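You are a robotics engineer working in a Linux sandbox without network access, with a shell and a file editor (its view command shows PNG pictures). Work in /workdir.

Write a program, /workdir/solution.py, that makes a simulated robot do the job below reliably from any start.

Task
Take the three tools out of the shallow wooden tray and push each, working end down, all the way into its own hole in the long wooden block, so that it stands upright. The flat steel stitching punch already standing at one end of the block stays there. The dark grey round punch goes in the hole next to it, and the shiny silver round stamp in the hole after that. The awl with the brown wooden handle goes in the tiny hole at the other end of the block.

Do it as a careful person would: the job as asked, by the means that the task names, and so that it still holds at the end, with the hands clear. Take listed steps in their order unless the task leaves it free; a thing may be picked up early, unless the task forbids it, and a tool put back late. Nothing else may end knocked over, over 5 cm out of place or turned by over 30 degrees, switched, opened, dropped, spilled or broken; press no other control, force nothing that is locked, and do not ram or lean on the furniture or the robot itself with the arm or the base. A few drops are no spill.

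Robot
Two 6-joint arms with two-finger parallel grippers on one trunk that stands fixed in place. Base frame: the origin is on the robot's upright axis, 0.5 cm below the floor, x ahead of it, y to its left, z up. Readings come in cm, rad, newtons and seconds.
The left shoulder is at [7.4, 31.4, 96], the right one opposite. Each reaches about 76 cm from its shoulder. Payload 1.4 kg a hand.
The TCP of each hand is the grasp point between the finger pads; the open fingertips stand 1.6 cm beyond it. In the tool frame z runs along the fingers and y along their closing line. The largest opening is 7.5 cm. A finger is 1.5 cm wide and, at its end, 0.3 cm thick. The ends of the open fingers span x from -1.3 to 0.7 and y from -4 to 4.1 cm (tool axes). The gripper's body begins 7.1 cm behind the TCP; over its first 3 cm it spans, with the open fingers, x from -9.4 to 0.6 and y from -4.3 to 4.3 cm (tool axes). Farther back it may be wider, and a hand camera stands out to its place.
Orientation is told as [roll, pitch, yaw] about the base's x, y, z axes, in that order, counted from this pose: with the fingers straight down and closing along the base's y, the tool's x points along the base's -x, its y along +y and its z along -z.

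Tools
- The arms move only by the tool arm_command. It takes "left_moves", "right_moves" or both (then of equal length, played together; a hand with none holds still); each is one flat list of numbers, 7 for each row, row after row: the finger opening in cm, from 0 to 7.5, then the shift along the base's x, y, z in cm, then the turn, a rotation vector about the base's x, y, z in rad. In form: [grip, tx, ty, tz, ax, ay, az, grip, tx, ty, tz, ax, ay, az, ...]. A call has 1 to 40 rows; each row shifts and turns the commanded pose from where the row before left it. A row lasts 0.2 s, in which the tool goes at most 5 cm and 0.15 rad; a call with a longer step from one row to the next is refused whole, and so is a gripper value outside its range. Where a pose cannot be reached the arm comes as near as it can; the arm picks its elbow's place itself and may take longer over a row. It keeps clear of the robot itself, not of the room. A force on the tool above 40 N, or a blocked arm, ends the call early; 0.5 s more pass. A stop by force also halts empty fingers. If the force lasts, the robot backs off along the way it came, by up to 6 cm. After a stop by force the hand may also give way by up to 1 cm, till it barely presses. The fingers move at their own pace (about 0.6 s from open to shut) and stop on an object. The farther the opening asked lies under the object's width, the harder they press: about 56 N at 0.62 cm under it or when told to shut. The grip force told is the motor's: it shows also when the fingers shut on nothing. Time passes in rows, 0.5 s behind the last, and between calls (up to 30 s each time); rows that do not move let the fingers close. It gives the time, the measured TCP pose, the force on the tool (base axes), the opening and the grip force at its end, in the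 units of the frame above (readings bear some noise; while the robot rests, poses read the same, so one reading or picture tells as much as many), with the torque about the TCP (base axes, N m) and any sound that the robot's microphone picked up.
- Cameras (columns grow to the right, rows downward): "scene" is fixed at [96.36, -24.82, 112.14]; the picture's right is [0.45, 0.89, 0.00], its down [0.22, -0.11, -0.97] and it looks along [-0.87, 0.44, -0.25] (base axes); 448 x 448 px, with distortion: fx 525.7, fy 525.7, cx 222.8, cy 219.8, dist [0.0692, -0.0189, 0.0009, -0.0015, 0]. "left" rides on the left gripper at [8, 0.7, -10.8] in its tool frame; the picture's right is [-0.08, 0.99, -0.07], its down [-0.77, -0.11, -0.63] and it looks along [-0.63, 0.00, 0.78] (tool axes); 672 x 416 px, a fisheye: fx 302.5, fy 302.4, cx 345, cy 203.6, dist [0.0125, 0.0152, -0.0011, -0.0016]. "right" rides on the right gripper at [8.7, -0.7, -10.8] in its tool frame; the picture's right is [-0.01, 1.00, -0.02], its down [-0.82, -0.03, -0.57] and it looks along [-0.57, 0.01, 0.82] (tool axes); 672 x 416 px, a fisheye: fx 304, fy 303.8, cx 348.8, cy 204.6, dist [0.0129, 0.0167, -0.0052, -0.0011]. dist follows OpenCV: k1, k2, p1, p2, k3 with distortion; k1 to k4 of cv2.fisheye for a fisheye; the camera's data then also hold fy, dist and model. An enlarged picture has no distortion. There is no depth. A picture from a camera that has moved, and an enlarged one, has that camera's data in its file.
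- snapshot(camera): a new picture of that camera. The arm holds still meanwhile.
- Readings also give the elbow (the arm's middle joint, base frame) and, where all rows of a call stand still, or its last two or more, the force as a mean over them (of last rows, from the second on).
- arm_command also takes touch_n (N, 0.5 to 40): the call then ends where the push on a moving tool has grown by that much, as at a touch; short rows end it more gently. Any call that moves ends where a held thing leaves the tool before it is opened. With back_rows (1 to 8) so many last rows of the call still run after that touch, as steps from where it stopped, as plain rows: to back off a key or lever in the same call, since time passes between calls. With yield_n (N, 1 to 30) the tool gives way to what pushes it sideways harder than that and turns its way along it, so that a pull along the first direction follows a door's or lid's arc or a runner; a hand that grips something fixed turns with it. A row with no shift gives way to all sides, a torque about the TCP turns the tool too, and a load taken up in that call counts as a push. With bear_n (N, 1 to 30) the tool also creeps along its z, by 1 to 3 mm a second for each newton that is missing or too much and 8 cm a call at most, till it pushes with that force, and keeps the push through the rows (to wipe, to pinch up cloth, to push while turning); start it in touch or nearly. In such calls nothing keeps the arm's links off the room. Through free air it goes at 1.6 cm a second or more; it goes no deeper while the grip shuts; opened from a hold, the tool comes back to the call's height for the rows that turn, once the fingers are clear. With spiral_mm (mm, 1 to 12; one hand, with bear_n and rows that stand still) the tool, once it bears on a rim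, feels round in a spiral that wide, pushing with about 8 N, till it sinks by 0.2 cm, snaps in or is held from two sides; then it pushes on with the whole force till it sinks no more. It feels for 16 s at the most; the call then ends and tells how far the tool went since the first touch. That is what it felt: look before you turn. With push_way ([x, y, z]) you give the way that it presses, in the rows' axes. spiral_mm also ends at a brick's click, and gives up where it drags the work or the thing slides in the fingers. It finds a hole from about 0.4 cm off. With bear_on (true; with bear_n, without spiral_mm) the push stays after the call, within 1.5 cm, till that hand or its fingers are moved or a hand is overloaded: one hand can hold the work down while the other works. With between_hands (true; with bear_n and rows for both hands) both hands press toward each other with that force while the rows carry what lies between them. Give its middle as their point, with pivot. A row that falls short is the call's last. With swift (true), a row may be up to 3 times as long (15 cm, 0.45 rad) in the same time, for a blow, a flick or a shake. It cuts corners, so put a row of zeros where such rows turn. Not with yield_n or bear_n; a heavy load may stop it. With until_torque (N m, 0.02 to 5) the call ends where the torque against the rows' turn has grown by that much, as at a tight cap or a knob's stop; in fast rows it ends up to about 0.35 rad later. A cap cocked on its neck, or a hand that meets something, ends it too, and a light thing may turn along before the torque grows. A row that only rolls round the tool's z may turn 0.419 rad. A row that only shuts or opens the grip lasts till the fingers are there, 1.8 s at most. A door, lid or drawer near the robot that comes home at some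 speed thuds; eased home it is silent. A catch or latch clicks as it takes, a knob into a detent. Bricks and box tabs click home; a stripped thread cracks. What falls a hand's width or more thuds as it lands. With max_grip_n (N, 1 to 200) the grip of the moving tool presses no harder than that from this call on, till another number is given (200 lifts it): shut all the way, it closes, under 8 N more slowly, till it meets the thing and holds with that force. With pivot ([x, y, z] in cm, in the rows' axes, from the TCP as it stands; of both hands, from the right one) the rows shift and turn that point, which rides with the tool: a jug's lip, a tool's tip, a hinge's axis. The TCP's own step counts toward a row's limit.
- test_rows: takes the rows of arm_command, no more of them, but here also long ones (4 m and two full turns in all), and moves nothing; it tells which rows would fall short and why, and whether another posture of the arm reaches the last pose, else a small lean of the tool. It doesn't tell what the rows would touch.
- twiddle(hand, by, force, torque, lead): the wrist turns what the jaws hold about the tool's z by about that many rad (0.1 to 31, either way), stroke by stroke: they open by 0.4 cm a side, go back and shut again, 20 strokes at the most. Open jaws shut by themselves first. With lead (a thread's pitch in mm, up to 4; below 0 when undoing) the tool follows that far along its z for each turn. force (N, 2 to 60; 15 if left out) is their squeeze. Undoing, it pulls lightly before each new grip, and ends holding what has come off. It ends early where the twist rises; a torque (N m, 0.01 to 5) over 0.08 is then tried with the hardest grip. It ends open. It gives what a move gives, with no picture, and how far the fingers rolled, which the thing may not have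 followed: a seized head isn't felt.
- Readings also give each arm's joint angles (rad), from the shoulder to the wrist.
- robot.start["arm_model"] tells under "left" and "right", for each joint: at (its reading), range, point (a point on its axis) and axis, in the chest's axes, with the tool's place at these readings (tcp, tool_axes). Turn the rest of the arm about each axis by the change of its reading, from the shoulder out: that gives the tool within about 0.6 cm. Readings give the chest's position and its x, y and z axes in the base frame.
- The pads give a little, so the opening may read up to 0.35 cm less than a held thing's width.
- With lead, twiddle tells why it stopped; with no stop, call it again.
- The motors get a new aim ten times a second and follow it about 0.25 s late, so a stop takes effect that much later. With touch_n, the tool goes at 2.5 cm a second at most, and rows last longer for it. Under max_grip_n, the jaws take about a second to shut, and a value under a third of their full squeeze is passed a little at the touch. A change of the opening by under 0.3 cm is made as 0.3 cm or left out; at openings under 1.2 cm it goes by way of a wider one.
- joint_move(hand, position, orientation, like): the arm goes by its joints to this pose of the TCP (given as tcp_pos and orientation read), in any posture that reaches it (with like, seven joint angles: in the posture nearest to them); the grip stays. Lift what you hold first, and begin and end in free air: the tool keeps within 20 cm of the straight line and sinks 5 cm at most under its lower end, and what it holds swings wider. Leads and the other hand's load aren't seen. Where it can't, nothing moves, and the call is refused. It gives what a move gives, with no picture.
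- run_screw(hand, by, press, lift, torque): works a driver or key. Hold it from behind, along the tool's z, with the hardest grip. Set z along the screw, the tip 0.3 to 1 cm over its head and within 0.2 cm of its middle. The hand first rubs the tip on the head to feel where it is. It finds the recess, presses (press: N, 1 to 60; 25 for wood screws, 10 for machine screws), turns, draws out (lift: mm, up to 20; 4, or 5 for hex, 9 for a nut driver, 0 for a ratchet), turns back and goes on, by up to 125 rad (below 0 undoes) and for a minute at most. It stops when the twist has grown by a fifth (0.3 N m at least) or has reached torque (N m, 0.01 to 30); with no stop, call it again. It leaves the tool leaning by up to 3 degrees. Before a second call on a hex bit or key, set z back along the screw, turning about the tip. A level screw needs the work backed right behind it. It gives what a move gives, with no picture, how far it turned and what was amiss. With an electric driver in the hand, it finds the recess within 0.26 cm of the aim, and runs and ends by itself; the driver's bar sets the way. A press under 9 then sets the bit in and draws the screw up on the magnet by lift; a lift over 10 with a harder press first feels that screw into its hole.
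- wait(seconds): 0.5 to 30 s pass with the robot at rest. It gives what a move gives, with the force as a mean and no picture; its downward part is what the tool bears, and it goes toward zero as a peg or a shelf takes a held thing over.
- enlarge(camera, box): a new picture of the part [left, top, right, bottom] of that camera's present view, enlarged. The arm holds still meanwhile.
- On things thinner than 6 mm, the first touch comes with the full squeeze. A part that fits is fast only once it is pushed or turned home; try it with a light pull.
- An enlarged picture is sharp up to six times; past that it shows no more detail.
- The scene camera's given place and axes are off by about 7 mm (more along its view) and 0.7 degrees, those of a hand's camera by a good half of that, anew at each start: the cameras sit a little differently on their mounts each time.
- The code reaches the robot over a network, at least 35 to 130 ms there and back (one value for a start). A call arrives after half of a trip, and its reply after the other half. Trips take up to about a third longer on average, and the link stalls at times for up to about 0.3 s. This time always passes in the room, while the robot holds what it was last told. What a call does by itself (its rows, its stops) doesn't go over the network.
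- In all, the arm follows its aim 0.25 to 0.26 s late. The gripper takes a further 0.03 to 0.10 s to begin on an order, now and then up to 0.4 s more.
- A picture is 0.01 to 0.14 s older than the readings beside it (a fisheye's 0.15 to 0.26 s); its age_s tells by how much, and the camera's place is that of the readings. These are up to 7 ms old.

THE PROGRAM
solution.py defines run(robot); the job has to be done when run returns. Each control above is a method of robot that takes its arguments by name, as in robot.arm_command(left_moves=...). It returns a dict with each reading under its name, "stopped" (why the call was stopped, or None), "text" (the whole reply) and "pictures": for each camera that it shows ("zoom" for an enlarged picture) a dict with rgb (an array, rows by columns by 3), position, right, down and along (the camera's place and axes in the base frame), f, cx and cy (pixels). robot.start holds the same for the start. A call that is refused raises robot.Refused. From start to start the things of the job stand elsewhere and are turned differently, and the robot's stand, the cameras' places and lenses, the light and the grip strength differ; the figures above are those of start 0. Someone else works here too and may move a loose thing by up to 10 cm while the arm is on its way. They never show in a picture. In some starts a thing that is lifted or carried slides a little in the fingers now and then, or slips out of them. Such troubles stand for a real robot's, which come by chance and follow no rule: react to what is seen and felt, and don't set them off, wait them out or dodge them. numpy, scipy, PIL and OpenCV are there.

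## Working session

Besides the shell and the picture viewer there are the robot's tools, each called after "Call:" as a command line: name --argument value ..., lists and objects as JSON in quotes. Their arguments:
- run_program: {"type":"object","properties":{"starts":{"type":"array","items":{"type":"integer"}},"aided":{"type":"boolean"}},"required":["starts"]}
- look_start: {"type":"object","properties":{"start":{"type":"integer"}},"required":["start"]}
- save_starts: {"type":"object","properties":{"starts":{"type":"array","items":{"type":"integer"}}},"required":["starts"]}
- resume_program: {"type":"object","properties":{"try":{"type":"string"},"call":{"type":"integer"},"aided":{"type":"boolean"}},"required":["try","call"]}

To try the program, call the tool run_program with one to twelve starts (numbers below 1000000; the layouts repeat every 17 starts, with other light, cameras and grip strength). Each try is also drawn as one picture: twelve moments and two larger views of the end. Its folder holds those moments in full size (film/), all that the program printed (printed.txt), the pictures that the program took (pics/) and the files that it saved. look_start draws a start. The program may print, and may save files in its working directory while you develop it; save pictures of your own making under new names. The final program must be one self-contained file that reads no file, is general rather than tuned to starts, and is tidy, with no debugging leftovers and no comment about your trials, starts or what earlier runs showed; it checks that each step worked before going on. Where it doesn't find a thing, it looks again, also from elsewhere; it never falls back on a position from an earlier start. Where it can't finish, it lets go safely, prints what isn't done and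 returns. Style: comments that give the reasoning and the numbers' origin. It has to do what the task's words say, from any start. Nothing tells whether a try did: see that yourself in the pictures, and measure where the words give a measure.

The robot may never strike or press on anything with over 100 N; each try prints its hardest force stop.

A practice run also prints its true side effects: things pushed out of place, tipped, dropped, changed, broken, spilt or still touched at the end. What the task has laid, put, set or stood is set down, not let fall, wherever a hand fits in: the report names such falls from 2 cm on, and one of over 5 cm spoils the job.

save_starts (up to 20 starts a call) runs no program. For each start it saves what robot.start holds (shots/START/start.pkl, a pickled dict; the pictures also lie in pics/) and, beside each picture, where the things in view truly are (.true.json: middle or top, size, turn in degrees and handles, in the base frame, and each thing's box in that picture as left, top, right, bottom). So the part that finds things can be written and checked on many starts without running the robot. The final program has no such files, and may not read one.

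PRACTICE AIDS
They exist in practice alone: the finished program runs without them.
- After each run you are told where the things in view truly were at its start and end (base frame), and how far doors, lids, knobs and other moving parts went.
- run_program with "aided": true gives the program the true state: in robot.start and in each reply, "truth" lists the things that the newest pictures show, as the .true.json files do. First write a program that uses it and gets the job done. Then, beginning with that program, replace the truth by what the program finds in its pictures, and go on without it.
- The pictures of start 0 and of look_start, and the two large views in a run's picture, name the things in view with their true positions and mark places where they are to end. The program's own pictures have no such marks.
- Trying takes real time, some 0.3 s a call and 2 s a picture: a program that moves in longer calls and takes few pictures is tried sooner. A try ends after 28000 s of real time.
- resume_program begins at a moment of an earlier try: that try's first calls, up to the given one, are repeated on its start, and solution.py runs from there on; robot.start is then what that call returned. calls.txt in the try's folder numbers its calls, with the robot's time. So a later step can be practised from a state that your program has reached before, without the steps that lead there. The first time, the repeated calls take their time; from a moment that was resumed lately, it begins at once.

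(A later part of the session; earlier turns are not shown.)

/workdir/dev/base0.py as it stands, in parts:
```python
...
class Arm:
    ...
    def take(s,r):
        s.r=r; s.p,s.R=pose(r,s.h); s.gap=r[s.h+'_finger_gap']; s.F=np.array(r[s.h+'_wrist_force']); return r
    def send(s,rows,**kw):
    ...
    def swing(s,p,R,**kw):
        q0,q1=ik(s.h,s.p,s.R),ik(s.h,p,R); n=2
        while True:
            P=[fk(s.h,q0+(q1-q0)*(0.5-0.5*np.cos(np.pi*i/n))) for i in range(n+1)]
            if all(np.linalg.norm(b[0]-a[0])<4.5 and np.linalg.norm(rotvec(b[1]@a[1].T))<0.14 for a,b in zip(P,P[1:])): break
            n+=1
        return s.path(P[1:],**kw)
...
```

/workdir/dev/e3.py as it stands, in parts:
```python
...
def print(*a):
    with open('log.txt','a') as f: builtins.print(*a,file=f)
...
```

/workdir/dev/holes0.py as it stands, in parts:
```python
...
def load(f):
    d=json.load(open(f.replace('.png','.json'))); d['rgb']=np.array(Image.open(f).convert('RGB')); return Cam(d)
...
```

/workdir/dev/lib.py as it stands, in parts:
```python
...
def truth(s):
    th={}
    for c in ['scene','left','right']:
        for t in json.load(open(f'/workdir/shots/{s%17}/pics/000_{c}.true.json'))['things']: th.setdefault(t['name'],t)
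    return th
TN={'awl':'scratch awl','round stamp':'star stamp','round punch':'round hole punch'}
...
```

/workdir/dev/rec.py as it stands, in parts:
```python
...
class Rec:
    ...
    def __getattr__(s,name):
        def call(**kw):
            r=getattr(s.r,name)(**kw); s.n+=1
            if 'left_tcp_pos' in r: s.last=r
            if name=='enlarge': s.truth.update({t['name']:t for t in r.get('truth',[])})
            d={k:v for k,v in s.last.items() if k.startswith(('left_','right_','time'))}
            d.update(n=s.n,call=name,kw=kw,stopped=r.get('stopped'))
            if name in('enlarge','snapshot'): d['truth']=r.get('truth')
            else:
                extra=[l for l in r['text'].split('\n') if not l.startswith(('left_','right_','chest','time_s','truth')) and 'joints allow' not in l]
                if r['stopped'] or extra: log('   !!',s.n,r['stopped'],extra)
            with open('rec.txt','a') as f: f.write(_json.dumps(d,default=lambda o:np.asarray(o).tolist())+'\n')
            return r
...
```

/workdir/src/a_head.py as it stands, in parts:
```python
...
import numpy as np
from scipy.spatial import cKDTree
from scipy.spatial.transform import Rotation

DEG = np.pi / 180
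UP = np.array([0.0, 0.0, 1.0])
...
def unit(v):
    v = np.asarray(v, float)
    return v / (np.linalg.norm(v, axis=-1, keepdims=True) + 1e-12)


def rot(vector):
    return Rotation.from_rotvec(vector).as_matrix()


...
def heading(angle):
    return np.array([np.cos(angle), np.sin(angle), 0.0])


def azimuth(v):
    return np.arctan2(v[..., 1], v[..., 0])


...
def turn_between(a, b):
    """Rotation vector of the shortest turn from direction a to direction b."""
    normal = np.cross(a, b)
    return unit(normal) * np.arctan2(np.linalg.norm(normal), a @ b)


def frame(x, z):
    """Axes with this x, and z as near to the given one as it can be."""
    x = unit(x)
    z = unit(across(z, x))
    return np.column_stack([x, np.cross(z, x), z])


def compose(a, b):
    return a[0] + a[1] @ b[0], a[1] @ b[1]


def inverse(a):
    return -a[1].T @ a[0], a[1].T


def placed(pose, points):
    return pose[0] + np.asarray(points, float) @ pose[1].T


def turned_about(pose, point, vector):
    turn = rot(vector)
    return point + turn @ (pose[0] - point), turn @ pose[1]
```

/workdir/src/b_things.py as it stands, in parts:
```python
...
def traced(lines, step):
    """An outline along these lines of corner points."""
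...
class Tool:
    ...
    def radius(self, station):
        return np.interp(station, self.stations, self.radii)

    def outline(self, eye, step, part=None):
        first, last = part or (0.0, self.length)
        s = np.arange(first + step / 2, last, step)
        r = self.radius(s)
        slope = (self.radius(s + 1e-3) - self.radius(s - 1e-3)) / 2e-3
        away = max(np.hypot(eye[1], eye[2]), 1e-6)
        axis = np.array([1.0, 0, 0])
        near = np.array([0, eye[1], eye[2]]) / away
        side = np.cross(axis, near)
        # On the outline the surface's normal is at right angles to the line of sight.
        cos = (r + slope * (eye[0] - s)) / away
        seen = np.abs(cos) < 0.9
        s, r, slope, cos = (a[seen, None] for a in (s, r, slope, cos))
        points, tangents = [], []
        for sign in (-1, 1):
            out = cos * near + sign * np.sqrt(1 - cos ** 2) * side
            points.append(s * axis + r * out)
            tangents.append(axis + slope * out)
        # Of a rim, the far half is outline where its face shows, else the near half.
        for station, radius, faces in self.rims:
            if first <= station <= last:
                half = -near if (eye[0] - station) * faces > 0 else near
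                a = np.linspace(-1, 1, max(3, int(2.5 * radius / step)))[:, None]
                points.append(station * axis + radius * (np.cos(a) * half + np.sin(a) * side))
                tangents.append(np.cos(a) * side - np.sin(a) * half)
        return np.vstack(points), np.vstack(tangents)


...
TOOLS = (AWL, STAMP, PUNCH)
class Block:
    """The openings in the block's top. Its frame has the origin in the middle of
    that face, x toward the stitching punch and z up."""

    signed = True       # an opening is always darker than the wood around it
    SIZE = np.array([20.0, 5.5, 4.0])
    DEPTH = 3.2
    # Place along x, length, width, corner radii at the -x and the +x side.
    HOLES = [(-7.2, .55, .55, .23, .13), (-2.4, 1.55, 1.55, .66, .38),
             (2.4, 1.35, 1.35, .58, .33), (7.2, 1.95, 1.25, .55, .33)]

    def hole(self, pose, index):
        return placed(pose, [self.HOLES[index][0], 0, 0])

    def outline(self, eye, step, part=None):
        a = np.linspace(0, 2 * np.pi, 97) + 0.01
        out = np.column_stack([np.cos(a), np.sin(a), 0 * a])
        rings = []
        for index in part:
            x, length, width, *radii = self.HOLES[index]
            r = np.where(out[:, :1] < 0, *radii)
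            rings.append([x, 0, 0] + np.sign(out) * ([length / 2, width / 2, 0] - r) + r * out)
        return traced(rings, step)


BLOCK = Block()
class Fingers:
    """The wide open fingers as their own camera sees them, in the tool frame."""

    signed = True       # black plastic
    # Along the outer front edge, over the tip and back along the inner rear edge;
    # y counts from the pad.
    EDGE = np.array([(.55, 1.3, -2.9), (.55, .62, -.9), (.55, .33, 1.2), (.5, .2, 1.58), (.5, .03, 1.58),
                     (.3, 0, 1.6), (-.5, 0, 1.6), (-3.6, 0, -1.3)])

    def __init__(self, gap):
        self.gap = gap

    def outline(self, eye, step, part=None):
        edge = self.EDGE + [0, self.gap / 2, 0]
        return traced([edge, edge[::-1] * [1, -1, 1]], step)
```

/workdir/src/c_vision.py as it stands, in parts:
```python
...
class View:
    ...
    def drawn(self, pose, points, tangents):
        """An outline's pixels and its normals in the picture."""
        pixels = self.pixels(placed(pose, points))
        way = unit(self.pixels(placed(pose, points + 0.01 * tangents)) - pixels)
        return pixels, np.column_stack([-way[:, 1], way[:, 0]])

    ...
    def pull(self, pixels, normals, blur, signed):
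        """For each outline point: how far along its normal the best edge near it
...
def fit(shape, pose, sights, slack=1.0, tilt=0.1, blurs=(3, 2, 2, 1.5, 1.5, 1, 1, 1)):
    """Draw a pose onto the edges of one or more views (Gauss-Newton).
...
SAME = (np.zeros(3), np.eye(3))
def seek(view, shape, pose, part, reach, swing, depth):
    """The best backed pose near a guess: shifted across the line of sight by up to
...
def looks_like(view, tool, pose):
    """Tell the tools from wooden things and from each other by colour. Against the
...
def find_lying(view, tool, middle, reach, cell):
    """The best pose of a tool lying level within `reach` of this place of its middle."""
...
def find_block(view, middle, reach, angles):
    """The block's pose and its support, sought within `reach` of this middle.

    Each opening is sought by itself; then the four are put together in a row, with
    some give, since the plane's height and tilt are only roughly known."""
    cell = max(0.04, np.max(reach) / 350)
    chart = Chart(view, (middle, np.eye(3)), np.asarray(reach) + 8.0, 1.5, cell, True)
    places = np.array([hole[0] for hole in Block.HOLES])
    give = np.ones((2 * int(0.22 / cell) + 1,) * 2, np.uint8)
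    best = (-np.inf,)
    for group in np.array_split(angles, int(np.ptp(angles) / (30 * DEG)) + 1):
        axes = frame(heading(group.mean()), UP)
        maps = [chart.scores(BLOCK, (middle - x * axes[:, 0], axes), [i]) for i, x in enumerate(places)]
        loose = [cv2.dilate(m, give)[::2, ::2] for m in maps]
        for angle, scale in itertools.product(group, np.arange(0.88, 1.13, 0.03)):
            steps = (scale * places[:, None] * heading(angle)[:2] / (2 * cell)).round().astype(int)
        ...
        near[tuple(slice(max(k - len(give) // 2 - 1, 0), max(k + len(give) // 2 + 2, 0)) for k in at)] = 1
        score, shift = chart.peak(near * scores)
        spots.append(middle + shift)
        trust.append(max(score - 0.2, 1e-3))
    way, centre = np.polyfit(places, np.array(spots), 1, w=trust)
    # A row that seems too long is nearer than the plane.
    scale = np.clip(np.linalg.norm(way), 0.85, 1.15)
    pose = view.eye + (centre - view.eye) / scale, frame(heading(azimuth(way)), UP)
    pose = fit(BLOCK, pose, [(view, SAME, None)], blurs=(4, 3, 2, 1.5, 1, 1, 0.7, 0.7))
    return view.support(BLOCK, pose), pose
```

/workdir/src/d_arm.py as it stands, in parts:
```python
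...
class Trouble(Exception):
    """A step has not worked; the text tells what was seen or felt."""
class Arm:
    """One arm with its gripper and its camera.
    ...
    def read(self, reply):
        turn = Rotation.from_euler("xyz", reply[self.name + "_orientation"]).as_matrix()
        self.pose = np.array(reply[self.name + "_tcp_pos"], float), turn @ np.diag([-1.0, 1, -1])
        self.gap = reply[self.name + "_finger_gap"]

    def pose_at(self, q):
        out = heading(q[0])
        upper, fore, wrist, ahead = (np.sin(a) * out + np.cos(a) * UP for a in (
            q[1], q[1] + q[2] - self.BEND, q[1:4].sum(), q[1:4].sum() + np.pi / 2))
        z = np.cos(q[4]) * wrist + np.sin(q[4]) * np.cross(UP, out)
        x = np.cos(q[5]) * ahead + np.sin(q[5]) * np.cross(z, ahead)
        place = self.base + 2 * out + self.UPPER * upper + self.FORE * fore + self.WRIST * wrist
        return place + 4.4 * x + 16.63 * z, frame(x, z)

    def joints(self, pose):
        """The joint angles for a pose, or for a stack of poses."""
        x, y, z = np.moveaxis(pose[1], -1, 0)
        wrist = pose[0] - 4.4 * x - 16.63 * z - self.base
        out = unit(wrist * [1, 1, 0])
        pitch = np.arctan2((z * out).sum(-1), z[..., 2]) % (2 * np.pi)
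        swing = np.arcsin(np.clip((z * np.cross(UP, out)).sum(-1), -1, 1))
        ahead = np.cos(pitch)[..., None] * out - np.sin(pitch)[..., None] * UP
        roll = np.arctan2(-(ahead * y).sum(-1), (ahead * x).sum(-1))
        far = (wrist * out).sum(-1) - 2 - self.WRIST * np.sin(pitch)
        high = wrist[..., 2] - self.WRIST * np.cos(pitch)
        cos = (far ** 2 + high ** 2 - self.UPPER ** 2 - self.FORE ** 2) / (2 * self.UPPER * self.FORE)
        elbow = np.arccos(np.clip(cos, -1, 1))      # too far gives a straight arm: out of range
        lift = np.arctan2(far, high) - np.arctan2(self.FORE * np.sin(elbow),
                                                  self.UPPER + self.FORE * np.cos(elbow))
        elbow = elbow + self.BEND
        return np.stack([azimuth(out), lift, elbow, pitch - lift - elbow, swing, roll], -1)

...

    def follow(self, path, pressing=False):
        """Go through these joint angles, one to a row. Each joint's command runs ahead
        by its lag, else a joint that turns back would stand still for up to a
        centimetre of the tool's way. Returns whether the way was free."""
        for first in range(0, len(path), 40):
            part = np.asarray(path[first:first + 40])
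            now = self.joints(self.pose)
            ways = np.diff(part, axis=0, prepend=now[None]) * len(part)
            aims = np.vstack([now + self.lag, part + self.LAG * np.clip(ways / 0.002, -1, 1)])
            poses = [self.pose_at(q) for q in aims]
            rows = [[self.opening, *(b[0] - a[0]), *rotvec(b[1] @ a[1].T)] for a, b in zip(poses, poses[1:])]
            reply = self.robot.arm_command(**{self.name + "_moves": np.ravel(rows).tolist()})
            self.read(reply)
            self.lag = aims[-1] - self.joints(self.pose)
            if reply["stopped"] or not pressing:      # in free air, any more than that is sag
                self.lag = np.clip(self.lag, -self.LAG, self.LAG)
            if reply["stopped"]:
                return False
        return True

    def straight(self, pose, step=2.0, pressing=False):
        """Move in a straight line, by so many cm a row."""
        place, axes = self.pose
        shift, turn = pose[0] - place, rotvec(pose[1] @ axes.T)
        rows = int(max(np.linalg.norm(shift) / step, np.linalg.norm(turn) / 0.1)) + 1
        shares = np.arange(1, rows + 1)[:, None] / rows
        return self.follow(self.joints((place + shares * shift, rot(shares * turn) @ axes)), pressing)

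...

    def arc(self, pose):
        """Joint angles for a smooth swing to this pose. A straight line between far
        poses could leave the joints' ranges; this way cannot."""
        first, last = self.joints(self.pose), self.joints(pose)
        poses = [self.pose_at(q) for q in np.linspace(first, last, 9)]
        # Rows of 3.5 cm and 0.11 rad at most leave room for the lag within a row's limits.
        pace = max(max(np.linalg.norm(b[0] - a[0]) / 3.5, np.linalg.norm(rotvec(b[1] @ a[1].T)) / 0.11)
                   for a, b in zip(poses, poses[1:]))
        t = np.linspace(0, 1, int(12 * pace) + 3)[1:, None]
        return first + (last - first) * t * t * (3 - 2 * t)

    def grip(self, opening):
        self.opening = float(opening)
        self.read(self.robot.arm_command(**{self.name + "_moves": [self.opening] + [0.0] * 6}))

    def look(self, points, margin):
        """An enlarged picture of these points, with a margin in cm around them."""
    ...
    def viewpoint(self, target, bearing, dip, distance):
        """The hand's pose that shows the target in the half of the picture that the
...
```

View /workdir/dev/m.png

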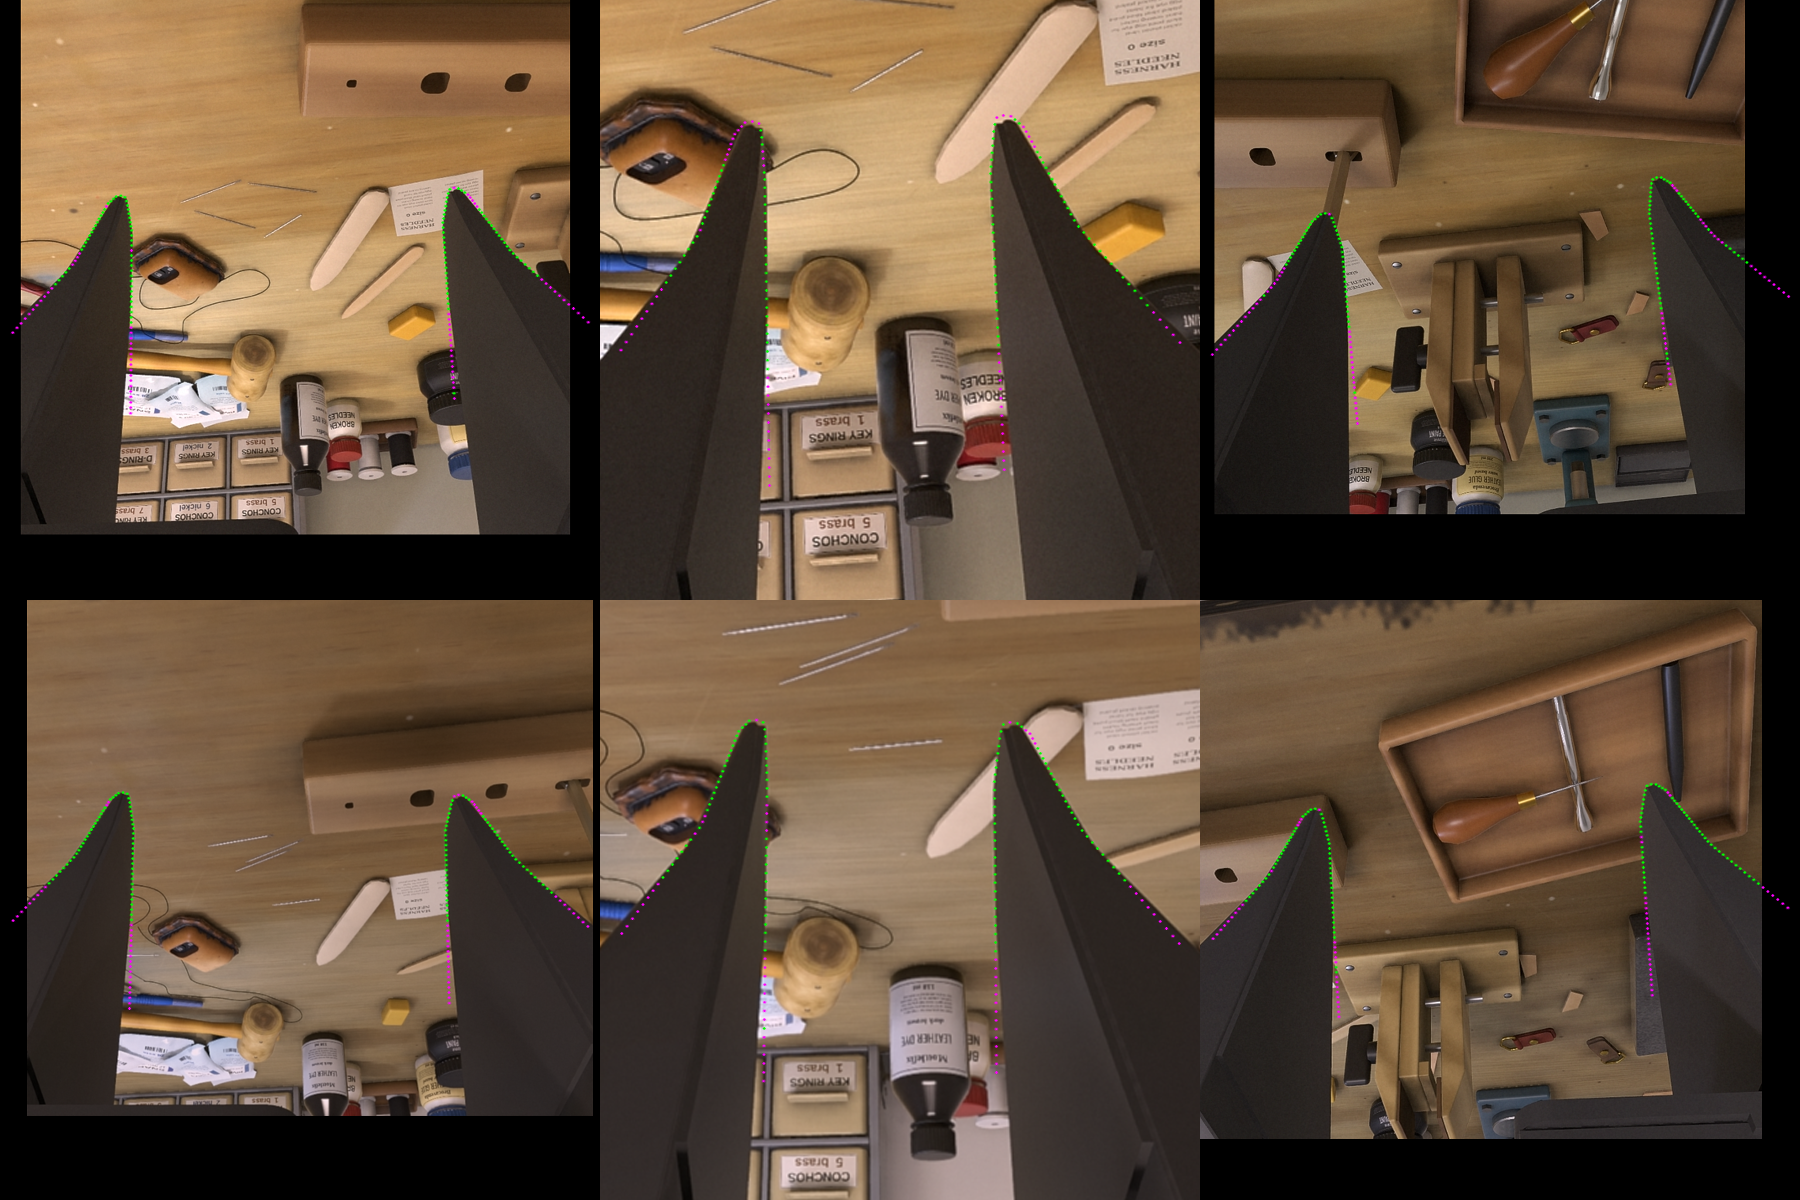

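```bash
cd /workdir && python - <<'EOF'
s=open('src/b_things.py').read()
s=s.replace("EDGE = np.array([(.55, 1.3, -2.9), (.55, .62, -.9), (.55, .33, 1.2), (.5, .2, 1.58), (.5, .03, 1.58),\n                     (.3, 0, 1.6), (-.5, 0, 1.6), (-3.6, 0, -1.3)])",
"EDGE = np.array([(.55, .92, -1.8), (.55, .63, -.9), (.55, .33, 1.2), (.5, .21, 1.56), (.5, .05, 1.56),\n                     (.3, .02, 1.6), (-.5, .02, 1.6), (-2.1, .05, .1)])")
s=s.replace("(7.2, 1.95, 1.25, .55, .33)]","(7.2, 2.0, 1.05, .42, .3)]\n    # The last one is turned like the stitching punch in it: it only tells the ends apart.\n    EXACT = (0, 1, 2)")
s=s.replace("    def hole(self, pose, index):\n        return placed(pose, [self.HOLES[index][0], 0, 0])\n\n","")
s=s.replace("    EXACT = (0, 1, 2)","    EXACT = (0, 1, 2)\n    PLACES = np.array([(hole[0], 0, 0) for hole in HOLES])")
s=s.replace('''    def outline(self, eye, step, part=None):
        first, last''','''    def at(self, pose, station):
        return pose[0] + np.multiply.outer(station, pose[1][:, 0])

    def outline(self, eye, step, part=None):
        first, last''')
open('src/b_things.py','w').write(s)
s=open('src/c_vision.py').read()
s=s.replace('''    pose = fit(BLOCK, pose, [(view, SAME, None)], blurs=(4, 3, 2, 1.5, 1, 1, 0.7, 0.7))
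    return view.support(BLOCK, pose), pose''','''    pose = fit(BLOCK, pose, [(view, SAME, Block.EXACT)], blurs=(4, 3, 2, 1.5, 1, 1, 0.7, 0.7))
    return view.support(BLOCK, pose, Block.EXACT), pose''')
s=s.replace("places = np.array([hole[0] for hole in Block.HOLES])","places = Block.PLACES[:, 0]")
open('src/c_vision.py','w').write(s)
s=open('src/a_head.py').read()
s=s.replace('''def compose(a, b):
    return a[0] + a[1] @ b[0], a[1] @ b[1]''','''def compose(a, b):
    """The pose b, given in the frame of a (which may be a stack of poses)."""
    return a[0] + a[1] @ b[0], a[1] @ b[1]''')
s+='''def shifted(pose, by):
    return pose[0] + by, pose[1]


def backed(pose, by):
    """The pose moved by a vector in its own axes."""
    return compose(pose, (np.asarray(by, float), np.eye(3)))


'''
s=s.replace("from scipy.spatial import cKDTree\n","from scipy.spatial import cKDTree\nfrom scipy.spatial.distance import cdist\n")
open('src/a_head.py','w').write(s)
s=open('src/d_arm.py').read()
old=s[s.index("    def pose_at"):s.index("    def joints")]
s=s.replace(old,'''    def chain(self, q):
        """The elbow's place, the wrist hinge's, the swing motor's, and the tool's pose."""
        out = heading(q[0])
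        upper, fore, last, ahead = (np.sin(a) * out + np.cos(a) * UP for a in (
            q[1], q[1] + q[2] - self.BEND, q[1:4].sum(), q[1:4].sum() + np.pi / 2))
        z = np.cos(q[4]) * last + np.sin(q[4]) * heading(q[0] + np.pi / 2)
        x = np.cos(q[5]) * ahead + np.sin(q[5]) * np.cross(z, ahead)
        elbow = self.base + 2 * out + self.UPPER * upper
        hinge = elbow + self.FORE * fore
        wrist = hinge + self.WRIST * last
        return elbow, hinge, wrist - 6.5 * ahead, (wrist + 4.4 * x + 16.63 * z, frame(x, z))

    def pose_at(self, q):
        return self.chain(q)[-1]

''')
s=s.replace('''    def follow(self''','''    def hand_balls(self, opening):
        """Balls (x, y, z, radius) that cover the hand, in the tool frame; fingers first."""
        edge = np.array([(.55, 2, -4.9), (.55, .6, -.9), (.4, .1, 1.4), (-.4, .1, 1.4), (-3.6, .6, -1.3),
                         (-9.4, 2, -4.8)]) + [0, opening / 2, 0]
        plate = np.array([(-.7, 3, -6.7), (-8.1, 3, -6.7), (-8.1, -3, -6.7), (-.7, -3, -6.7), (-.7, 3, -6.7)])
        return np.vstack([balls(traced([edge, edge * [1, -1, 1]], 1.0)[0], 0.3), balls(traced([plate], 1.8)[0], 1.6),
                          (-4.4, 0, -10, 3.3), (-4.4, 0, -13.5, 3.4), (-4.4, 0, -17, 3.8),     # motors
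                          (1.5, 0, -11.7, 1.3), (5, 0, -11.7, 1.3), (8.9, 0, -11.7, 2.2)])     # camera

    def balls(self, pose=None, opening=None):
        """Balls that cover the forearm, the hand and what it holds, in the base frame."""
        pose = pose or self.pose
        hand = self.hand_balls(self.gap if opening is None else opening)
        if self.tool:
            hand = np.vstack([hand, self.tool.balls(self.held)])
        elbow, hinge, motor, _ = self.chain(self.joints(pose))
        return np.vstack([balls(placed(pose, hand[:, :3]), hand[:, 3]),
                          balls(np.vstack([np.linspace(elbow, hinge, 6), motor]), 4.3)])

    def follow(self''')
open('src/d_arm.py','w').write(s)
s=open('src/a_head.py').read()
s+='''def balls(centres, radii):
    return np.column_stack([centres, np.broadcast_to(radii, len(centres))])


def gap_between(some, others):
    """The least distance between two sets of balls."""
    return (cdist(some[:, :3], others[:, :3]) - some[:, 3:] - others[:, 3]).min()


'''
open('src/a_head.py','w').write(s)
s=open('src/b_things.py').read()
s=s.replace('''    def outline(self, eye, step, part=None):
        first, last''','''    def balls(self, pose):
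        stations = np.linspace(0, self.length - 0.5, 12)
        return balls(self.at(pose, stations), self.radius(stations))

    def outline(self, eye, step, part=None):
        first, last''')
open('src/b_things.py','w').write(s)
EOF
cat > src/e_job.py <<'EOF'
# ----------------------------------------------------------------------- job

def stacked(poses):
    return tuple(np.array(part) for part in zip(*poses))


def ranked(room, cost):
    """Candidates in order of merit, without those that the arm cannot well reach.
    Room beyond 0.3 rad is of no use; under 0.06 the corrections would not fit in."""
    order = np.argsort(cost - np.minimum(room, 0.3))
    return order[room[order] > 0.06]


class Job:
    def __init__(self, robot):
        self.robot = robot
        self.arms = self.left, self.right = Arm(robot, "left"), Arm(robot, "right")
        self.bench = 80.0       # a workbench's height, till the block has been seen
        self.block = None
        self.standing = []
        self.hint = np.array([48.0, 12.0, self.bench])

    def other(self, arm):
        return self.right if arm is self.left else self.left

    # ---------------------------------------------------------- getting about

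    def gap_to_block(self, some):
        """The distance of some balls from the block and what stands in it."""
        if self.block is None:
            return np.inf
        local = placed(inverse(self.block), some[:, :3])
        boxes = [(-UP * Block.SIZE / 2, Block.SIZE / 2), (Block.PLACES[3] + 4 * UP, np.array([1.2, 1, 4]))]
        boxes += [(Block.PLACES[tool.hole] + 4 * UP, np.array([.5, .5, 3]) + tool.radii.max())
                  for tool in self.standing]
        return min((np.linalg.norm(np.maximum(np.abs(local - middle) - half, 0), axis=1) - some[:, 3]).min()
                   for middle, half in boxes)

    def gap_to_things(self, some):
        """As above, and from the tray's rim, which is under 3 cm high, wherever it is."""
        return min(self.gap_to_block(some), (some[:, 2] - some[:, 3]).min() - self.bench - 3)

    def travel(self, arm, goal):
        """Swing to a pose, if need be by a detour that keeps clear of everything."""
        other = self.other(arm)
        if gap_between(arm.balls(goal), other.balls()) < 3 and not other.tool and not arm.tool:
            self.rest(other)
        fixed = other.balls()

        def clearance(pose):
            own = arm.balls(pose)
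            return min(self.gap_to_things(own), gap_between(own, fixed), 4.0)

        needed = min(clearance(arm.pose), clearance(goal)) - 0.3
        aside = np.array([0, np.sign(arm.base[1]), 0])
        detours = [None, 7 * UP, 10 * aside, 7 * UP + 10 * aside, 10 * aside - [8, 0, 0]]
        best = (-np.inf, None)
        for out, back in sorted(itertools.product(range(len(detours)), repeat=2), key=sum):
            vias = [shifted(pose, detours[i]) for pose, i in ((arm.pose, out), (goal, back)) if i]
            if all(arm.room(via) > 0.03 for via in vias):
                stops = [arm.pose, *vias, goal]
                path = np.vstack([arm.arc(a, b) for a, b in zip(stops, stops[1:])])
                worst = min(clearance(arm.pose_at(q)) for q in path)
                best = max(best, (worst, path), key=lambda b: b[0])
                if worst >= needed:
                    break
        log('  travel', arm.name, out, back, needed, best[0], len(best[1]))
        if best[0] < min(needed, 1.5):
            raise Trouble(f"the {arm.name} arm has no clear way")
        if not arm.follow(best[1]):
            raise Trouble(f"the {arm.name} arm was stopped on its way")

    def rest(self, arm):
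        self.travel(arm, arm.viewpoint(np.array([45, 1.2 * arm.base[1], self.bench]), 0, 52 * DEG, 39))

    # -------------------------------------------------------------- searching

    def calibrate(self, arm):
        """The camera sits some mm off its given place; the fingertips show by how much."""
        view = arm.look(placed(arm.pose, [[0, -4.5, 0], [0, 4.5, 0]]), 1.3)
        fingers = Fingers(arm.gap)
        seen = seek(view, fingers, arm.pose, None, 1.3, 0, 1.3)
        seen = fit(fingers, seen, [(view, SAME, None)], tilt=1e-4)
        log('calibrate', view.support(fingers, seen), -placed(inverse(arm.pose), seen[0]))
        arm.mount_error = arm.mount_error - placed(inverse(arm.pose), seen[0])

    def views_around(self, hint):
        """Views of the bench in front of the robot, those near the hint first."""
        for x, dip in ((48, 52), (56, 60), (42, 60)):
            spots = [np.array([x, y, self.bench]) for y in hint[1] + 13.0 * np.arange(-7, 8) if abs(y) < 50]
            for spot in sorted(spots, key=lambda spot: abs(spot[1] - hint[1] + 0.1)):
                arm = self.left if spot[1] > -8 else self.right
                arm = self.other(arm) if arm.tool else arm
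                poses = [arm.viewpoint(spot, bearing * DEG, (dip + more) * DEG, 39)
                         for bearing in (0, -20, 20, -40, 40, -60, 60) for more in (0, -8, -16)]
                poses = [pose for pose in poses if arm.room(pose) > 0.08]
                if poses:
                    self.travel(arm, poses[0])
                    yield arm, arm.look(spot, 17), spot

    def note_block(self, arm, seen):
        """The block's top is level. If it seems not to be, the hand is turned against
        its reading by as much, and that is taken out."""
        self.block = turned_about(seen, arm.pose[0], turn_between(seen[1][:, 2], UP))
        self.bench = self.block[0][2] - Block.SIZE[2]

    def search_block(self):
        for arm, view, spot in self.views_around(self.block[0] if self.block else [48, -13]):
            support, seen = find_block(view, spot + 4 * UP, np.array([16, 13]), np.arange(0, 360, 2.5) * DEG)
            log('block?', spot, support, seen[0], seen[1][:, 2])
            if support > 0.6:
                return self.note_block(arm, seen)
        raise Trouble("the block is nowhere to be seen")

    def search_tool(self, tool):
        for arm, view, spot in self.views_around(self.hint):
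            for support, pose in find_lying(view, tool, spot + 1.3 * UP, np.array([15, 14]), 0.11):
                log('tool?', tool.name, support, tool.at(pose, tool.length / 2), pose[1][:, 0], np.array(looks_like(view, tool, pose)))
                if support > 0.55:
                    return pose
        raise Trouble(f"the {tool.name} is nowhere to be seen")

    # ---------------------------------------------------------------- picking

    def grasps(self, tool, pose):
        """Hand poses that take a lying tool with the fingertips on what it lies on."""
        way = heading(azimuth(-pose[1][:, 0]))
        place = tool.at(pose, tool.front_grip)
        below = min(tool.radii.max() + 0.15, 1.0)
        poses, costs = [], []
        for sign, lean, roll in itertools.product((1, -1), range(-35, 36, 5), (0, -5, 5, -10, 10)):
            axes = rot(roll * DEG * way) @ rot(lean * DEG * np.cross(UP, way)) @ frame(sign * way, -UP)
            corners = np.array([(.55, 0, 1.6), (-.55, 0, 1.6)]) @ axes.T
            depth = (corners[:, 2].min() + below) / axes[2, 2]
            poses.append((place - depth * axes[:, 2], axes))
            # The gripper's body had better not hang over the rear end, where the other hand comes.
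            costs.append(0.002 * (abs(lean - (15 if sign > 0 else 0)) + 3 * abs(roll)) + 0.03 * (sign > 0))
        return poses, np.array(costs)

    def plan_grasp(self, arms, tool, pose, opening):
        poses, costs = self.grasps(tool, pose)
        stack = stacked(poses)
        for arm in arms:
            for i in ranked(np.minimum(arm.room(stack), arm.room(backed(stack, [0, 0, -7]))), costs):
                own = arm.balls(poses[i], opening)
                if self.gap_to_things(own[own[:, 3] > 1]) > 0.5 and self.gap_to_block(own) > 0.3:
                    log('  grasp', arm.name, i // 75, i % 75 // 5 * 5 - 35, i % 5, arm.room(poses[i]))
                    return arm, poses[i]
        raise Trouble(f"the {tool.name} lies where no hand can take it")

    def pick(self, tool):
        opening = 3.0
        pose = self.search_tool(tool)
        pose = shifted(pose, UP * (self.bench + 0.6 + tool.radii.max() - tool.at(pose, tool.front_grip)[2]))
        arm, grasp = self.plan_grasp(self.arms, tool, pose, opening)
        arm.opening = 7.5
        self.travel(arm, backed(grasp, [0, 0, -7]))
        middle = tool.at(pose, tool.length / 2)
        view = arm.look(middle, 9)
        found = find_lying(view, tool, middle, 5, 0.08)
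        support, pose = found[0]
        log('near', [round(f[0], 2) for f in found], tool.at(pose, tool.length / 2), pose[1][:, 0], np.array(looks_like(view, tool, pose)))
        show(view, (tool, pose, None))
        self.hint = tool.at(pose, tool.length / 2)
        arm, grasp = self.plan_grasp([arm], tool, pose, opening)
        arm.opening = opening
        arm.straight(backed(grasp, [0, 0, -3]))
        view = arm.look(tool.at(pose, [0, tool.length]), 2)
        pose = fit(tool, seek(view, tool, pose, None, 1.5, 6 * DEG, 0.5), [(view, SAME, None)])
        log('nearer', view.support(tool, pose), tool.at(pose, tool.length / 2), pose[1][:, 0])
        show(view, (tool, pose, None))
        arm, grasp = self.plan_grasp([arm], tool, pose, opening)
        arm.straight(grasp, 0.6, pressing=True)
        log('down', arm.pose[0] - grasp[0], self.robot.last[arm.name + '_wrist_force'])
        arm.grip(0)
        log('gap', arm.gap, arm.pose[0] - grasp[0], self.robot.last[arm.name + '_wrist_force'], self.robot.last[arm.name + '_grip_force'])
        arm.tool, arm.held = tool, centred(compose(inverse(arm.pose), pose))
        arm.straight(backed(grasp, [0, 0, -7]), 1.2)
        self.inspect(arm)

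    def inspect(self, arm):
        """See how the tool lies in the hand."""
        tool, pose = arm.tool, compose(arm.pose, arm.held)
        view = arm.look(tool.at(pose, [0, tool.length]), 2)
        pose = fit(tool, seek(view, tool, pose, None, 1.5, 4 * DEG, 0.5), [(view, SAME, None)])
        held = compose(inverse(arm.pose), pose)
        log('inspect', arm.gap, view.support(tool, pose), arm.held[0], arm.held[1][:, 0], '->', held[0], held[1][:, 0])
        show(view, (tool, pose, None))
        arm.held = held

    # ----------------------------------------------------------- handing over

    def plan_handover(self, giver, taken, opening):
        """Poses of both hands in which the taker gets the tool in the pose `taken`."""
        taker, tool = self.other(giver), giver.tool
        spins = rot(np.arange(24)[:, None] * [15 * DEG, 0, 0])
        # How far apart round the tool the hands have to be depends on their shapes alone.
        own = giver.hand_balls(giver.gap + 2)
        own = balls(placed(inverse(giver.held), own[:, :3]), own[:, 3])
        hand = taker.hand_balls(opening)
        gaps = np.array([min(gap_between(own, balls(placed(inverse(taken), hand[:, :3] + back) @ spin.T, hand[:, 3]))
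                             for back in (0, STAND_OFF)) for spin in spins])
        log('  gaps', gaps.round(1))
        y = np.clip(giver.pose[0][1], -5, 12)
        poses, costs = [], []
        for x, aside, high, bearing, dip in itertools.product(
                (0, -4), (0, -6, 6), (12, 16, 20), range(0, 360, 15), (-15, 0, 15, 30)):
            way = np.cos(dip * DEG) * heading(bearing * DEG) - np.sin(dip * DEG) * UP
            middle = np.array([self.hint[0] + x, y + aside, self.bench + high])
            poses.append((middle + way * tool.length / 2, frame(-way, UP)))
            costs.append(0.005 * (high - x + abs(aside) / 2))
        tips, axes = stacked(poses)
        stack = np.repeat(tips[:, None], len(spins), 1), axes[:, None] @ spins
        gives, takes = compose(stack, inverse(giver.held)), compose(stack, inverse(taken))
        rooms = [np.minimum(arm.room(hands), arm.room(backed(hands, back)))
                 for arm, hands, back in ((giver, gives, [0, 0, -5]), (taker, takes, STAND_OFF))]
        ways = [0.02 * np.abs(arm.joints(hands) - arm.joints(arm.pose)).sum(-1)
                for arm, hands in ((giver, gives), (taker, takes))]
        apart = gaps[(np.arange(24) - np.arange(24)[:, None]) % 24]
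        room = np.where(apart > 0.7, np.minimum(rooms[0][:, :, None], rooms[1][:, None]), 0)
        cost = np.array(costs)[:, None, None] + ways[0][:, :, None] + ways[1][:, None] - 0.15 * np.minimum(apart, 1.8)
        for i, g, t in zip(*np.unravel_index(ranked(room.ravel(), cost.ravel())[:3000], room.shape)):
            give, take = (gives[0][i, g], gives[1][i, g]), (takes[0][i, t], takes[1][i, t])
            one = giver.balls(give)
            two = np.vstack([taker.balls(backed(take, back), opening) for back in (0 * STAND_OFF, STAND_OFF)])
            if min(self.gap_to_things(one), self.gap_to_things(two)) > 3.5 and gap_between(one[-7:], two[two[:, 3] > 3]) > 3:
                log('  handover', tips[i], axes[i][:, 0], room[i, g, t], apart[g, t], (t - g) % 24, giver.joints(give), taker.joints(take))
                return give, take
        raise Trouble(f"the hands cannot meet to pass the {tool.name}")

    def hand_over(self, giver, station, slant):
        taker, tool = self.other(giver), giver.tool
        taken = in_hand(station, slant)
        opening = 2 * tool.radius(station) + 2.6
        give, take = self.plan_handover(giver, taken, opening)
        if gap_between(giver.balls(give), taker.balls()) < 6:
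            self.rest(taker)
        self.travel(giver, give)
        taker.opening = opening
        self.travel(taker, backed(take, STAND_OFF))
        pose = compose(giver.pose, giver.held)
        for share, reach in ((0.45, 3.5), (0, 1.2), (0, 1.0)):
            view = taker.look(tool.at(pose, [0, tool.length]), reach + 1)
            pose = fit(tool, seek(view, tool, pose, None, reach, 4 * reach * DEG, reach / 2), [(view, SAME, None)])
            planned = compose(take, taken)
            take = turned_about(take, take[0], turn_between(planned[1][:, 0], pose[1][:, 0]))
            log('offered', view.support(tool, pose), tool.at(pose, station) - take[0], turn_between(planned[1][:, 0], pose[1][:, 0]) / DEG)
            show(view, (tool, pose, None))
            take = tool.at(pose, station), take[1]
            taker.straight(backed(take, share * STAND_OFF), 1.0)
        taker.grip(0)
        log('taken', taker.gap, taker.pose[0] - take[0], self.robot.last['left_wrist_force'], self.robot.last['right_wrist_force'])
        giver.grip(giver.gap + 2)
        giver.tool = None
        taker.tool, taker.held = tool, taken
        giver.straight(backed(giver.pose, [0, 0, -5]), 1.5)
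        taker.read(self.robot.last)
        self.inspect(taker)

    # -------------------------------------------------------------- inserting

    def upright(self, tool, height, bearing):
        """The tool's pose with its working end so high over its hole."""
        return placed(self.block, Block.PLACES[tool.hole]) + height * UP, frame(UP, heading(bearing + np.pi / 2))

    def facing(self):
        """The bearing in which the robot looks across the block."""
        side = self.block[1][:, 1]
        return azimuth(side if side[0] > 0 else -side)

    def plan_insertion(self, arm, tool, helds):
        options = list(itertools.product(range(len(helds)), range(-50, 51, 5)))
        room = np.min([arm.room(stacked([compose(self.upright(tool, height, self.facing() + turn * DEG), inverse(helds[i]))
                                         for i, turn in options])) for height in (-4, 5)], axis=0)
        for k in ranked(room, np.array([0.02 * i + 0.002 * abs(turn) for i, turn in options])):
            log('  insertion', options[k], room[k])
            return options[k][0], self.facing() + options[k][1] * DEG
        return None

    def post_observer(self, arm, target, bearing):
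        side = -np.sign(arm.base[1])
        options = list(itertools.product(range(30, 71, 5), range(20, 46, 5), range(24, 45, 4)))
        poses = [arm.viewpoint(target, bearing + side * turn * DEG, dip * DEG, far) for turn, dip, far in options]
        costs = [0.004 * (abs(turn - 50) + abs(dip - 30) + far) for turn, dip, far in options]
        fixed = self.other(arm).balls()
        for i in ranked(arm.room(stacked(poses)) + 0.0, 3 * np.array(costs)):
            own = arm.balls(poses[i], 7.5)
            if self.gap_to_things(own) > 3 and gap_between(own, fixed) > 5:
                log('  observer', options[i])
                arm.opening = 7.5
                return self.travel(arm, poses[i])
        raise Trouble("the free hand finds no place to watch from")

    def sight(self, holder):
        """The held tool's pose in the block's frame, from both hands' cameras."""
        tool = holder.tool
        sights, pose = [], None
        matrix, vector, normals = np.zeros((3, 3)), np.zeros(3), []
        for arm in (holder, self.other(holder)):
            link = self.links.get(arm)
            around = link or self.block
            view = arm.look(placed(around, np.vstack([Block.PLACES[:3 if link else 4], Block.PLACES[tool.hole] + 10 * UP])), 2 if link else 4)
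            support, link = find_block(view, around[0], 2 if link else 6, azimuth(around[1][:, 0]) + np.arange(-12, 13, 2) * DEG)
            self.links[arm] = link
            if arm is holder:
                self.note_block(arm, link)
                pose = compose(inverse(link), compose(arm.pose, arm.held))
            part = (max(0.0, 0.3 - pose[0][2]) if pose[0][2] < 0 else 0.0, tool.length if arm is holder else tool.rear_grip - 1.5)
            seen = seek(view, tool, compose(link, pose), part, 0.5 if arm is holder else 1.5, 5 * DEG, 0)
            seen = fit(tool, seen, [(view, SAME, part)], 0.3, 0.05)
            show(view, (tool, seen, part), (BLOCK, link, Block.EXACT))
            tip, axes = compose(inverse(link), seen)
            log('   ', arm.name, support, view.support(tool, seen, part), tip - Block.PLACES[tool.hole], axes[:, 0], 'tw', turn_between(link[1][:, 2], UP) @ arm.pose[1] / DEG)
            ray = unit(tip - placed(inverse(link), view.eye))
            normals.append(unit(np.cross(ray, axes[:, 0])))
            weight = np.outer(normals[-1], normals[-1]) + 0.01 * (np.eye(3) - np.outer(ray, ray))
            matrix, vector = matrix + weight, vector + weight @ tip
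            sights.append((view, link, part))
        axis = np.cross(*normals)
        pose = fit(tool, (np.linalg.solve(matrix, vector), frame(axis * axis[2], pose[1][:, 2])), sights, 0.3, 0.05)
        holder.held = compose(inverse(holder.pose), compose(self.links[holder], pose))
        log('sight', pose[0] - Block.PLACES[tool.hole], pose[1][:, 0], [round(v.support(tool, compose(l, pose), p), 2) for v, l, p in sights], 'held', holder.held[0], truly(self.robot, tool))
        return pose

    def steer(self, arm, pose, height, step=0.5, pressing=False):
        """Bring the tool from this pose in the block's frame upright over its hole."""
        hand = compose(inverse(self.links[arm]), arm.pose)
        goal = turned_about(hand, pose[0], turn_between(pose[1][:, 0], UP))
        shift = goal[0] - hand[0] + Block.PLACES[arm.tool.hole] + height * UP - pose[0]
        goal = arm.pose[0] + self.block[1] @ shift, self.links[arm][1] @ goal[1]
        done = arm.straight(goal, step, pressing)
        log('  steer', height, shift, 'err', (arm.pose[0] - goal[0]) @ self.block[1], self.robot.last[arm.name + '_wrist_force'])
        return done

    def insert(self, arm):
        tool, observer = arm.tool, self.other(arm)
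        _, bearing = self.plan_insertion(arm, tool, [arm.held])
        self.rest(observer)
        self.travel(arm, compose(self.upright(tool, 3.5, bearing), inverse(centred(arm.held))))
        self.post_observer(observer, self.upright(tool, 3, 0)[0], bearing)
        self.links = {}
        pose = self.sight(arm)
        for height in (1.2, 0.4, 0.4, 0.4, 0.4, 0.4):
            self.steer(arm, pose, height)
            pose = self.sight(arm)
            if height < 1 and np.abs(pose[0] - Block.PLACES[tool.hole])[:2].max() < 0.08:
                break
        for height in (-1.2, -Block.DEPTH - 0.8):
            self.steer(arm, pose, height, 0.3, True)
            pose = self.sight(arm)
        arm.grip(arm.gap + 1.6)
        arm.tool = None
        self.standing.append(tool)
        arm.straight(shifted(backed(arm.pose, [0, 0, -3]), 4 * UP), 1.0)
        observer.look(placed(self.links[observer], Block.PLACES[tool.hole] + 4 * UP), 8)
        log('stands', truly(self.robot, tool))

    def do(self):
        for arm in self.arms:
            self.rest(arm)
            self.calibrate(arm)
        self.search_block()
        for tool in TOOLS:
            log('=====', tool.name, self.robot.last['time_s'], self.block[0], self.bench)
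            self.pick(tool)
            slants = np.array([55, 50, 60, 45, 40, 35]) * DEG
            i, _ = self.plan_insertion(self.right, tool, [in_hand(tool.rear_grip, slant) for slant in slants])
            self.hand_over(self.left, tool.rear_grip, slants[i])
            self.insert(self.right)


STAND_OFF = np.array([2.5, 0, -5.0])


def in_hand(station, slant):
    """A tool's pose in a hand that holds it at this station. The working end points
    to the camera's side at a slant of 0, and along the fingers at a right angle."""
    way = np.array([np.cos(slant), 0, np.sin(slant)])
    return station * way, frame(-way, np.array([0.0, 1, 0]))


def centred(held):
    """A pose in the hand once the pads have closed on it."""
    return held[0] * [1, 0, 1], frame(held[1][:, 0] * [1, 0, 1], np.array([0.0, 1, 0]))


def run(robot):
    Job(Rec(robot)).do()
EOF
python - <<'EOF'
s=open('/workdir/src/d_arm.py').read()
s=s.replace('''    def arc(self, pose):
        """Joint angles for a smooth swing to this pose. A straight line between far
        poses could leave the joints' ranges; this way cannot."""
        first, last = self.joints(self.pose), self.joints(pose)''','''    def arc(self, start, goal):
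        """Joint angles for a smooth swing. A straight line between far poses could
        leave the joints' ranges; this way cannot."""
        first, last = self.joints(start), self.joints(goal)''')
open('/workdir/src/d_arm.py','w').write(s)
EOF
cat >> dev/rec.py <<'EOF'
_TN={'awl':'scratch awl','round stamp':'star stamp','round punch':'round hole punch'}
_HN={'awl':'awl hole','round stamp':'star stamp hole','round punch':'round hole punch hole'}
def truly(robot,tool):
    t,h=robot.truth.get(_TN[tool.name]),robot.truth.get(_HN[tool.name])
    if not t or not h: return ''
    return f"TRUE c-h {np.array(t['centre'])-h['top']-[0,0,3.2+tool.length/2]} tilt {t['tilt']}"
_shown=[0]
def show(view,*items):
    im=np.ascontiguousarray(view.rgb.astype(np.uint8))
    for sh,pose,part in items:
        px,n=view.drawn(pose,*view.outline(sh,pose,0.12,part)); b=view.pull(px,n,1.2,sh.signed)[1]
        for p,bb in zip(px,b): cv2.circle(im,tuple(np.clip(p*8,-1e5,1e5).round().astype(int).tolist()),9,(0,255,0) if bb>0.4 else (255,0,255),-1,cv2.LINE_AA,3)
    _shown[0]+=1; cv2.imwrite(f'ov{_shown[0]:03d}.jpg',im[::-1,::-1,::-1])
    with open('fits.txt','a') as f: f.write(_json.dumps(dict(ov=_shown[0],look=_looks[0],eye=view.eye.tolist(),items=[(getattr(sh,'name','block'),pose[0].tolist(),pose[1].tolist(),part and [float(x) for x in part]) for sh,pose,part in items]))+'\n')
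    log(f'      [ov{_shown[0]:03d}]')
_looks=[0]
EOF
sed -i "s/            if name=='enlarge': s.truth/            if name=='enlarge': _looks[0]+=1; s.truth/" dev/rec.py
cat > dev/build.sh <<'EOF'
cd /workdir && cat src/[a-y]_*.py dev/rec.py > solution.py && python -c "import ast;ast.parse(open('solution.py').read())" && wc -l solution.py
EOF
sh dev/build.sh
cat > dev/t5.py <<'EOF'
# dry run of the planners with perfect kinematics
exec(open('/workdir/dev/lib.py').read())
def log(*a): print(*[round(x,2) if isinstance(x,(float,np.floating)) else x for x in a])
def follow(self,path,pressing=False):
    assert all(self.room(self.pose_at(q))>0 for q in path)
    self.pose=self.pose_at(path[-1]); self.gap=self.opening; return True
Arm.follow=follow
for s in map(int,sys.argv[1:]):
    class Rb: start=pickle.load(open(f'/workdir/shots/{s}/start.pkl','rb'))
    J=Job(Rb); T=truth(s); print('=========',s)
    b=np.array(T['tool block']['centre']); J.block=b+2*UP,frame(np.array(T['stitching punch']['centre'])*[1,1,0]-b*[1,1,0],UP); J.bench=b[2]-2
    for a in J.arms: J.rest(a)
    for tool in TOOLS:
        t0=time.time()
        n=TN[tool.name]; c=np.array(T[n]['centre']); ty=T['finished work tray']['yaw']; print('==',n)
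        t=heading(DEG*(ty+90)) if 'awl' not in n else heading(DEG*(ty+180+(45 if T[n]['tilt']==86 else 0)))
        pose=c+t*tool.length/2,frame(-t,UP); J.hint=c
        arm,g=J.plan_grasp(J.arms,tool,pose,3); J.travel(arm,backed(g,[0,0,-7])); arm.tool=tool; arm.held=centred(compose(inverse(g),pose)); arm.gap=arm.opening=1
        slants=np.array([55,50,60,45,40,35])*DEG
        i,bearing=J.plan_insertion(J.right,tool,[in_hand(tool.rear_grip,x) for x in slants]); taken=in_hand(tool.rear_grip,slants[i])
        op=2*tool.radius(tool.rear_grip)+2.6
        give,take=J.plan_handover(arm,taken,op)
        if gap_between(arm.balls(give),J.right.balls())<6: J.rest(J.right)
        J.travel(arm,give); J.right.opening=op; J.travel(J.right,backed(take,STAND_OFF)); J.right.pose=take; J.right.tool=tool; J.right.held=taken; J.right.gap=J.right.opening=op-2.6
        arm.tool=None; arm.gap=arm.opening=3; arm.pose=backed(give,[0,0,-5]); J.rest(arm)
        J.travel(J.right,compose(J.upright(tool,3.5,bearing),inverse(taken))); J.post_observer(arm,J.upright(tool,3,0)[0],bearing); J.right.tool=None; J.standing.append(tool)
        print('  time',round(time.time()-t0,1))
EOF
python dev/t5.py 0 8
```

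```text
1067 solution.py
========= 0
  travel left 0 0 3.7 4.0 10
  travel right 0 0 3.7 4.0 17
== scratch awl
  grasp left 0 15 0 0.97
  travel left 0 0 3.7 4.0 15
  insertion (0, 0) 0.69
  gaps [ 0.3  0.8  0.6  0.2 -0.  -0.1  0.5  0.6  0.3 -0.  -0.1  0.4  0.9  0.4 -0.1 -0.   0.3  0.6  0.5 -0.1 -0.   0.2  0.6  0.8]
  handover [38.61 16.81 89.62] [ 0.22 -0.84  0.5 ] 0.52 0.76 1 [-0.49 -0.15  2.46 -0.1  -0.14  0.67] [0.66 0.48 1.63 0.39 0.31 1.52]
  travel left 0 1 3.7 4.0 17
  travel right 0 0 -0.36 -0.06 22
  travel left 0 0 -0.04 0.31 21
  travel right 2 1 2.96 3.02 28
  observer (50, 30, 36)
  travel left 0 0 3.7 4.0 16
  time 0.6
== star stamp
  grasp left 1 0 0 0.65
  travel left 0 0 3.7 4.0 16
  insertion (0, 0) 0.64
  gaps [ 2.5  2.5  2.5  2.6  2.7  2.8  2.6  2.5  2.5  2.5  1.8 -0.6 -2.9 -0.6  1.8  2.5  2.5  2.5  2.6  2.8  2.7  2.6  2.5  2.5]
  handover [41.97 15.94 89.88] [-0.43 -0.75  0.5 ] 0.4 2.82 19 [-0.11  0.42  1.74  0.93 -0.58 -1.24] [ 0.96  0.39  2.31 -0.95 -0.43  0.94]
  travel left 0 0 3.7 3.98 20
  travel right 0 3 2.82 2.87 24
  travel left 0 0 3.7 4.0 20
  travel right 4 4 1.98 1.18 28Traceback (most recent call last):
  File "/workdir/dev/t5.py", line 26, in <module>
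    J.travel(J.right,compose(J.upright(tool,3.5,bearing),inverse(taken))); J.post_observer(arm,J.upright(tool,3,0)[0],bearing); J.right.tool=None; J.standing.append(tool)
    ~~~~~~~~^^^^^^^^^^^^^^^^^^^^^^^^^^^^^^^^^^^^^^^^^^^^^^^^^^^^^^^^^^^^^
  File "<string>", line 709, in travel
Trouble: the right arm has no clear way
```

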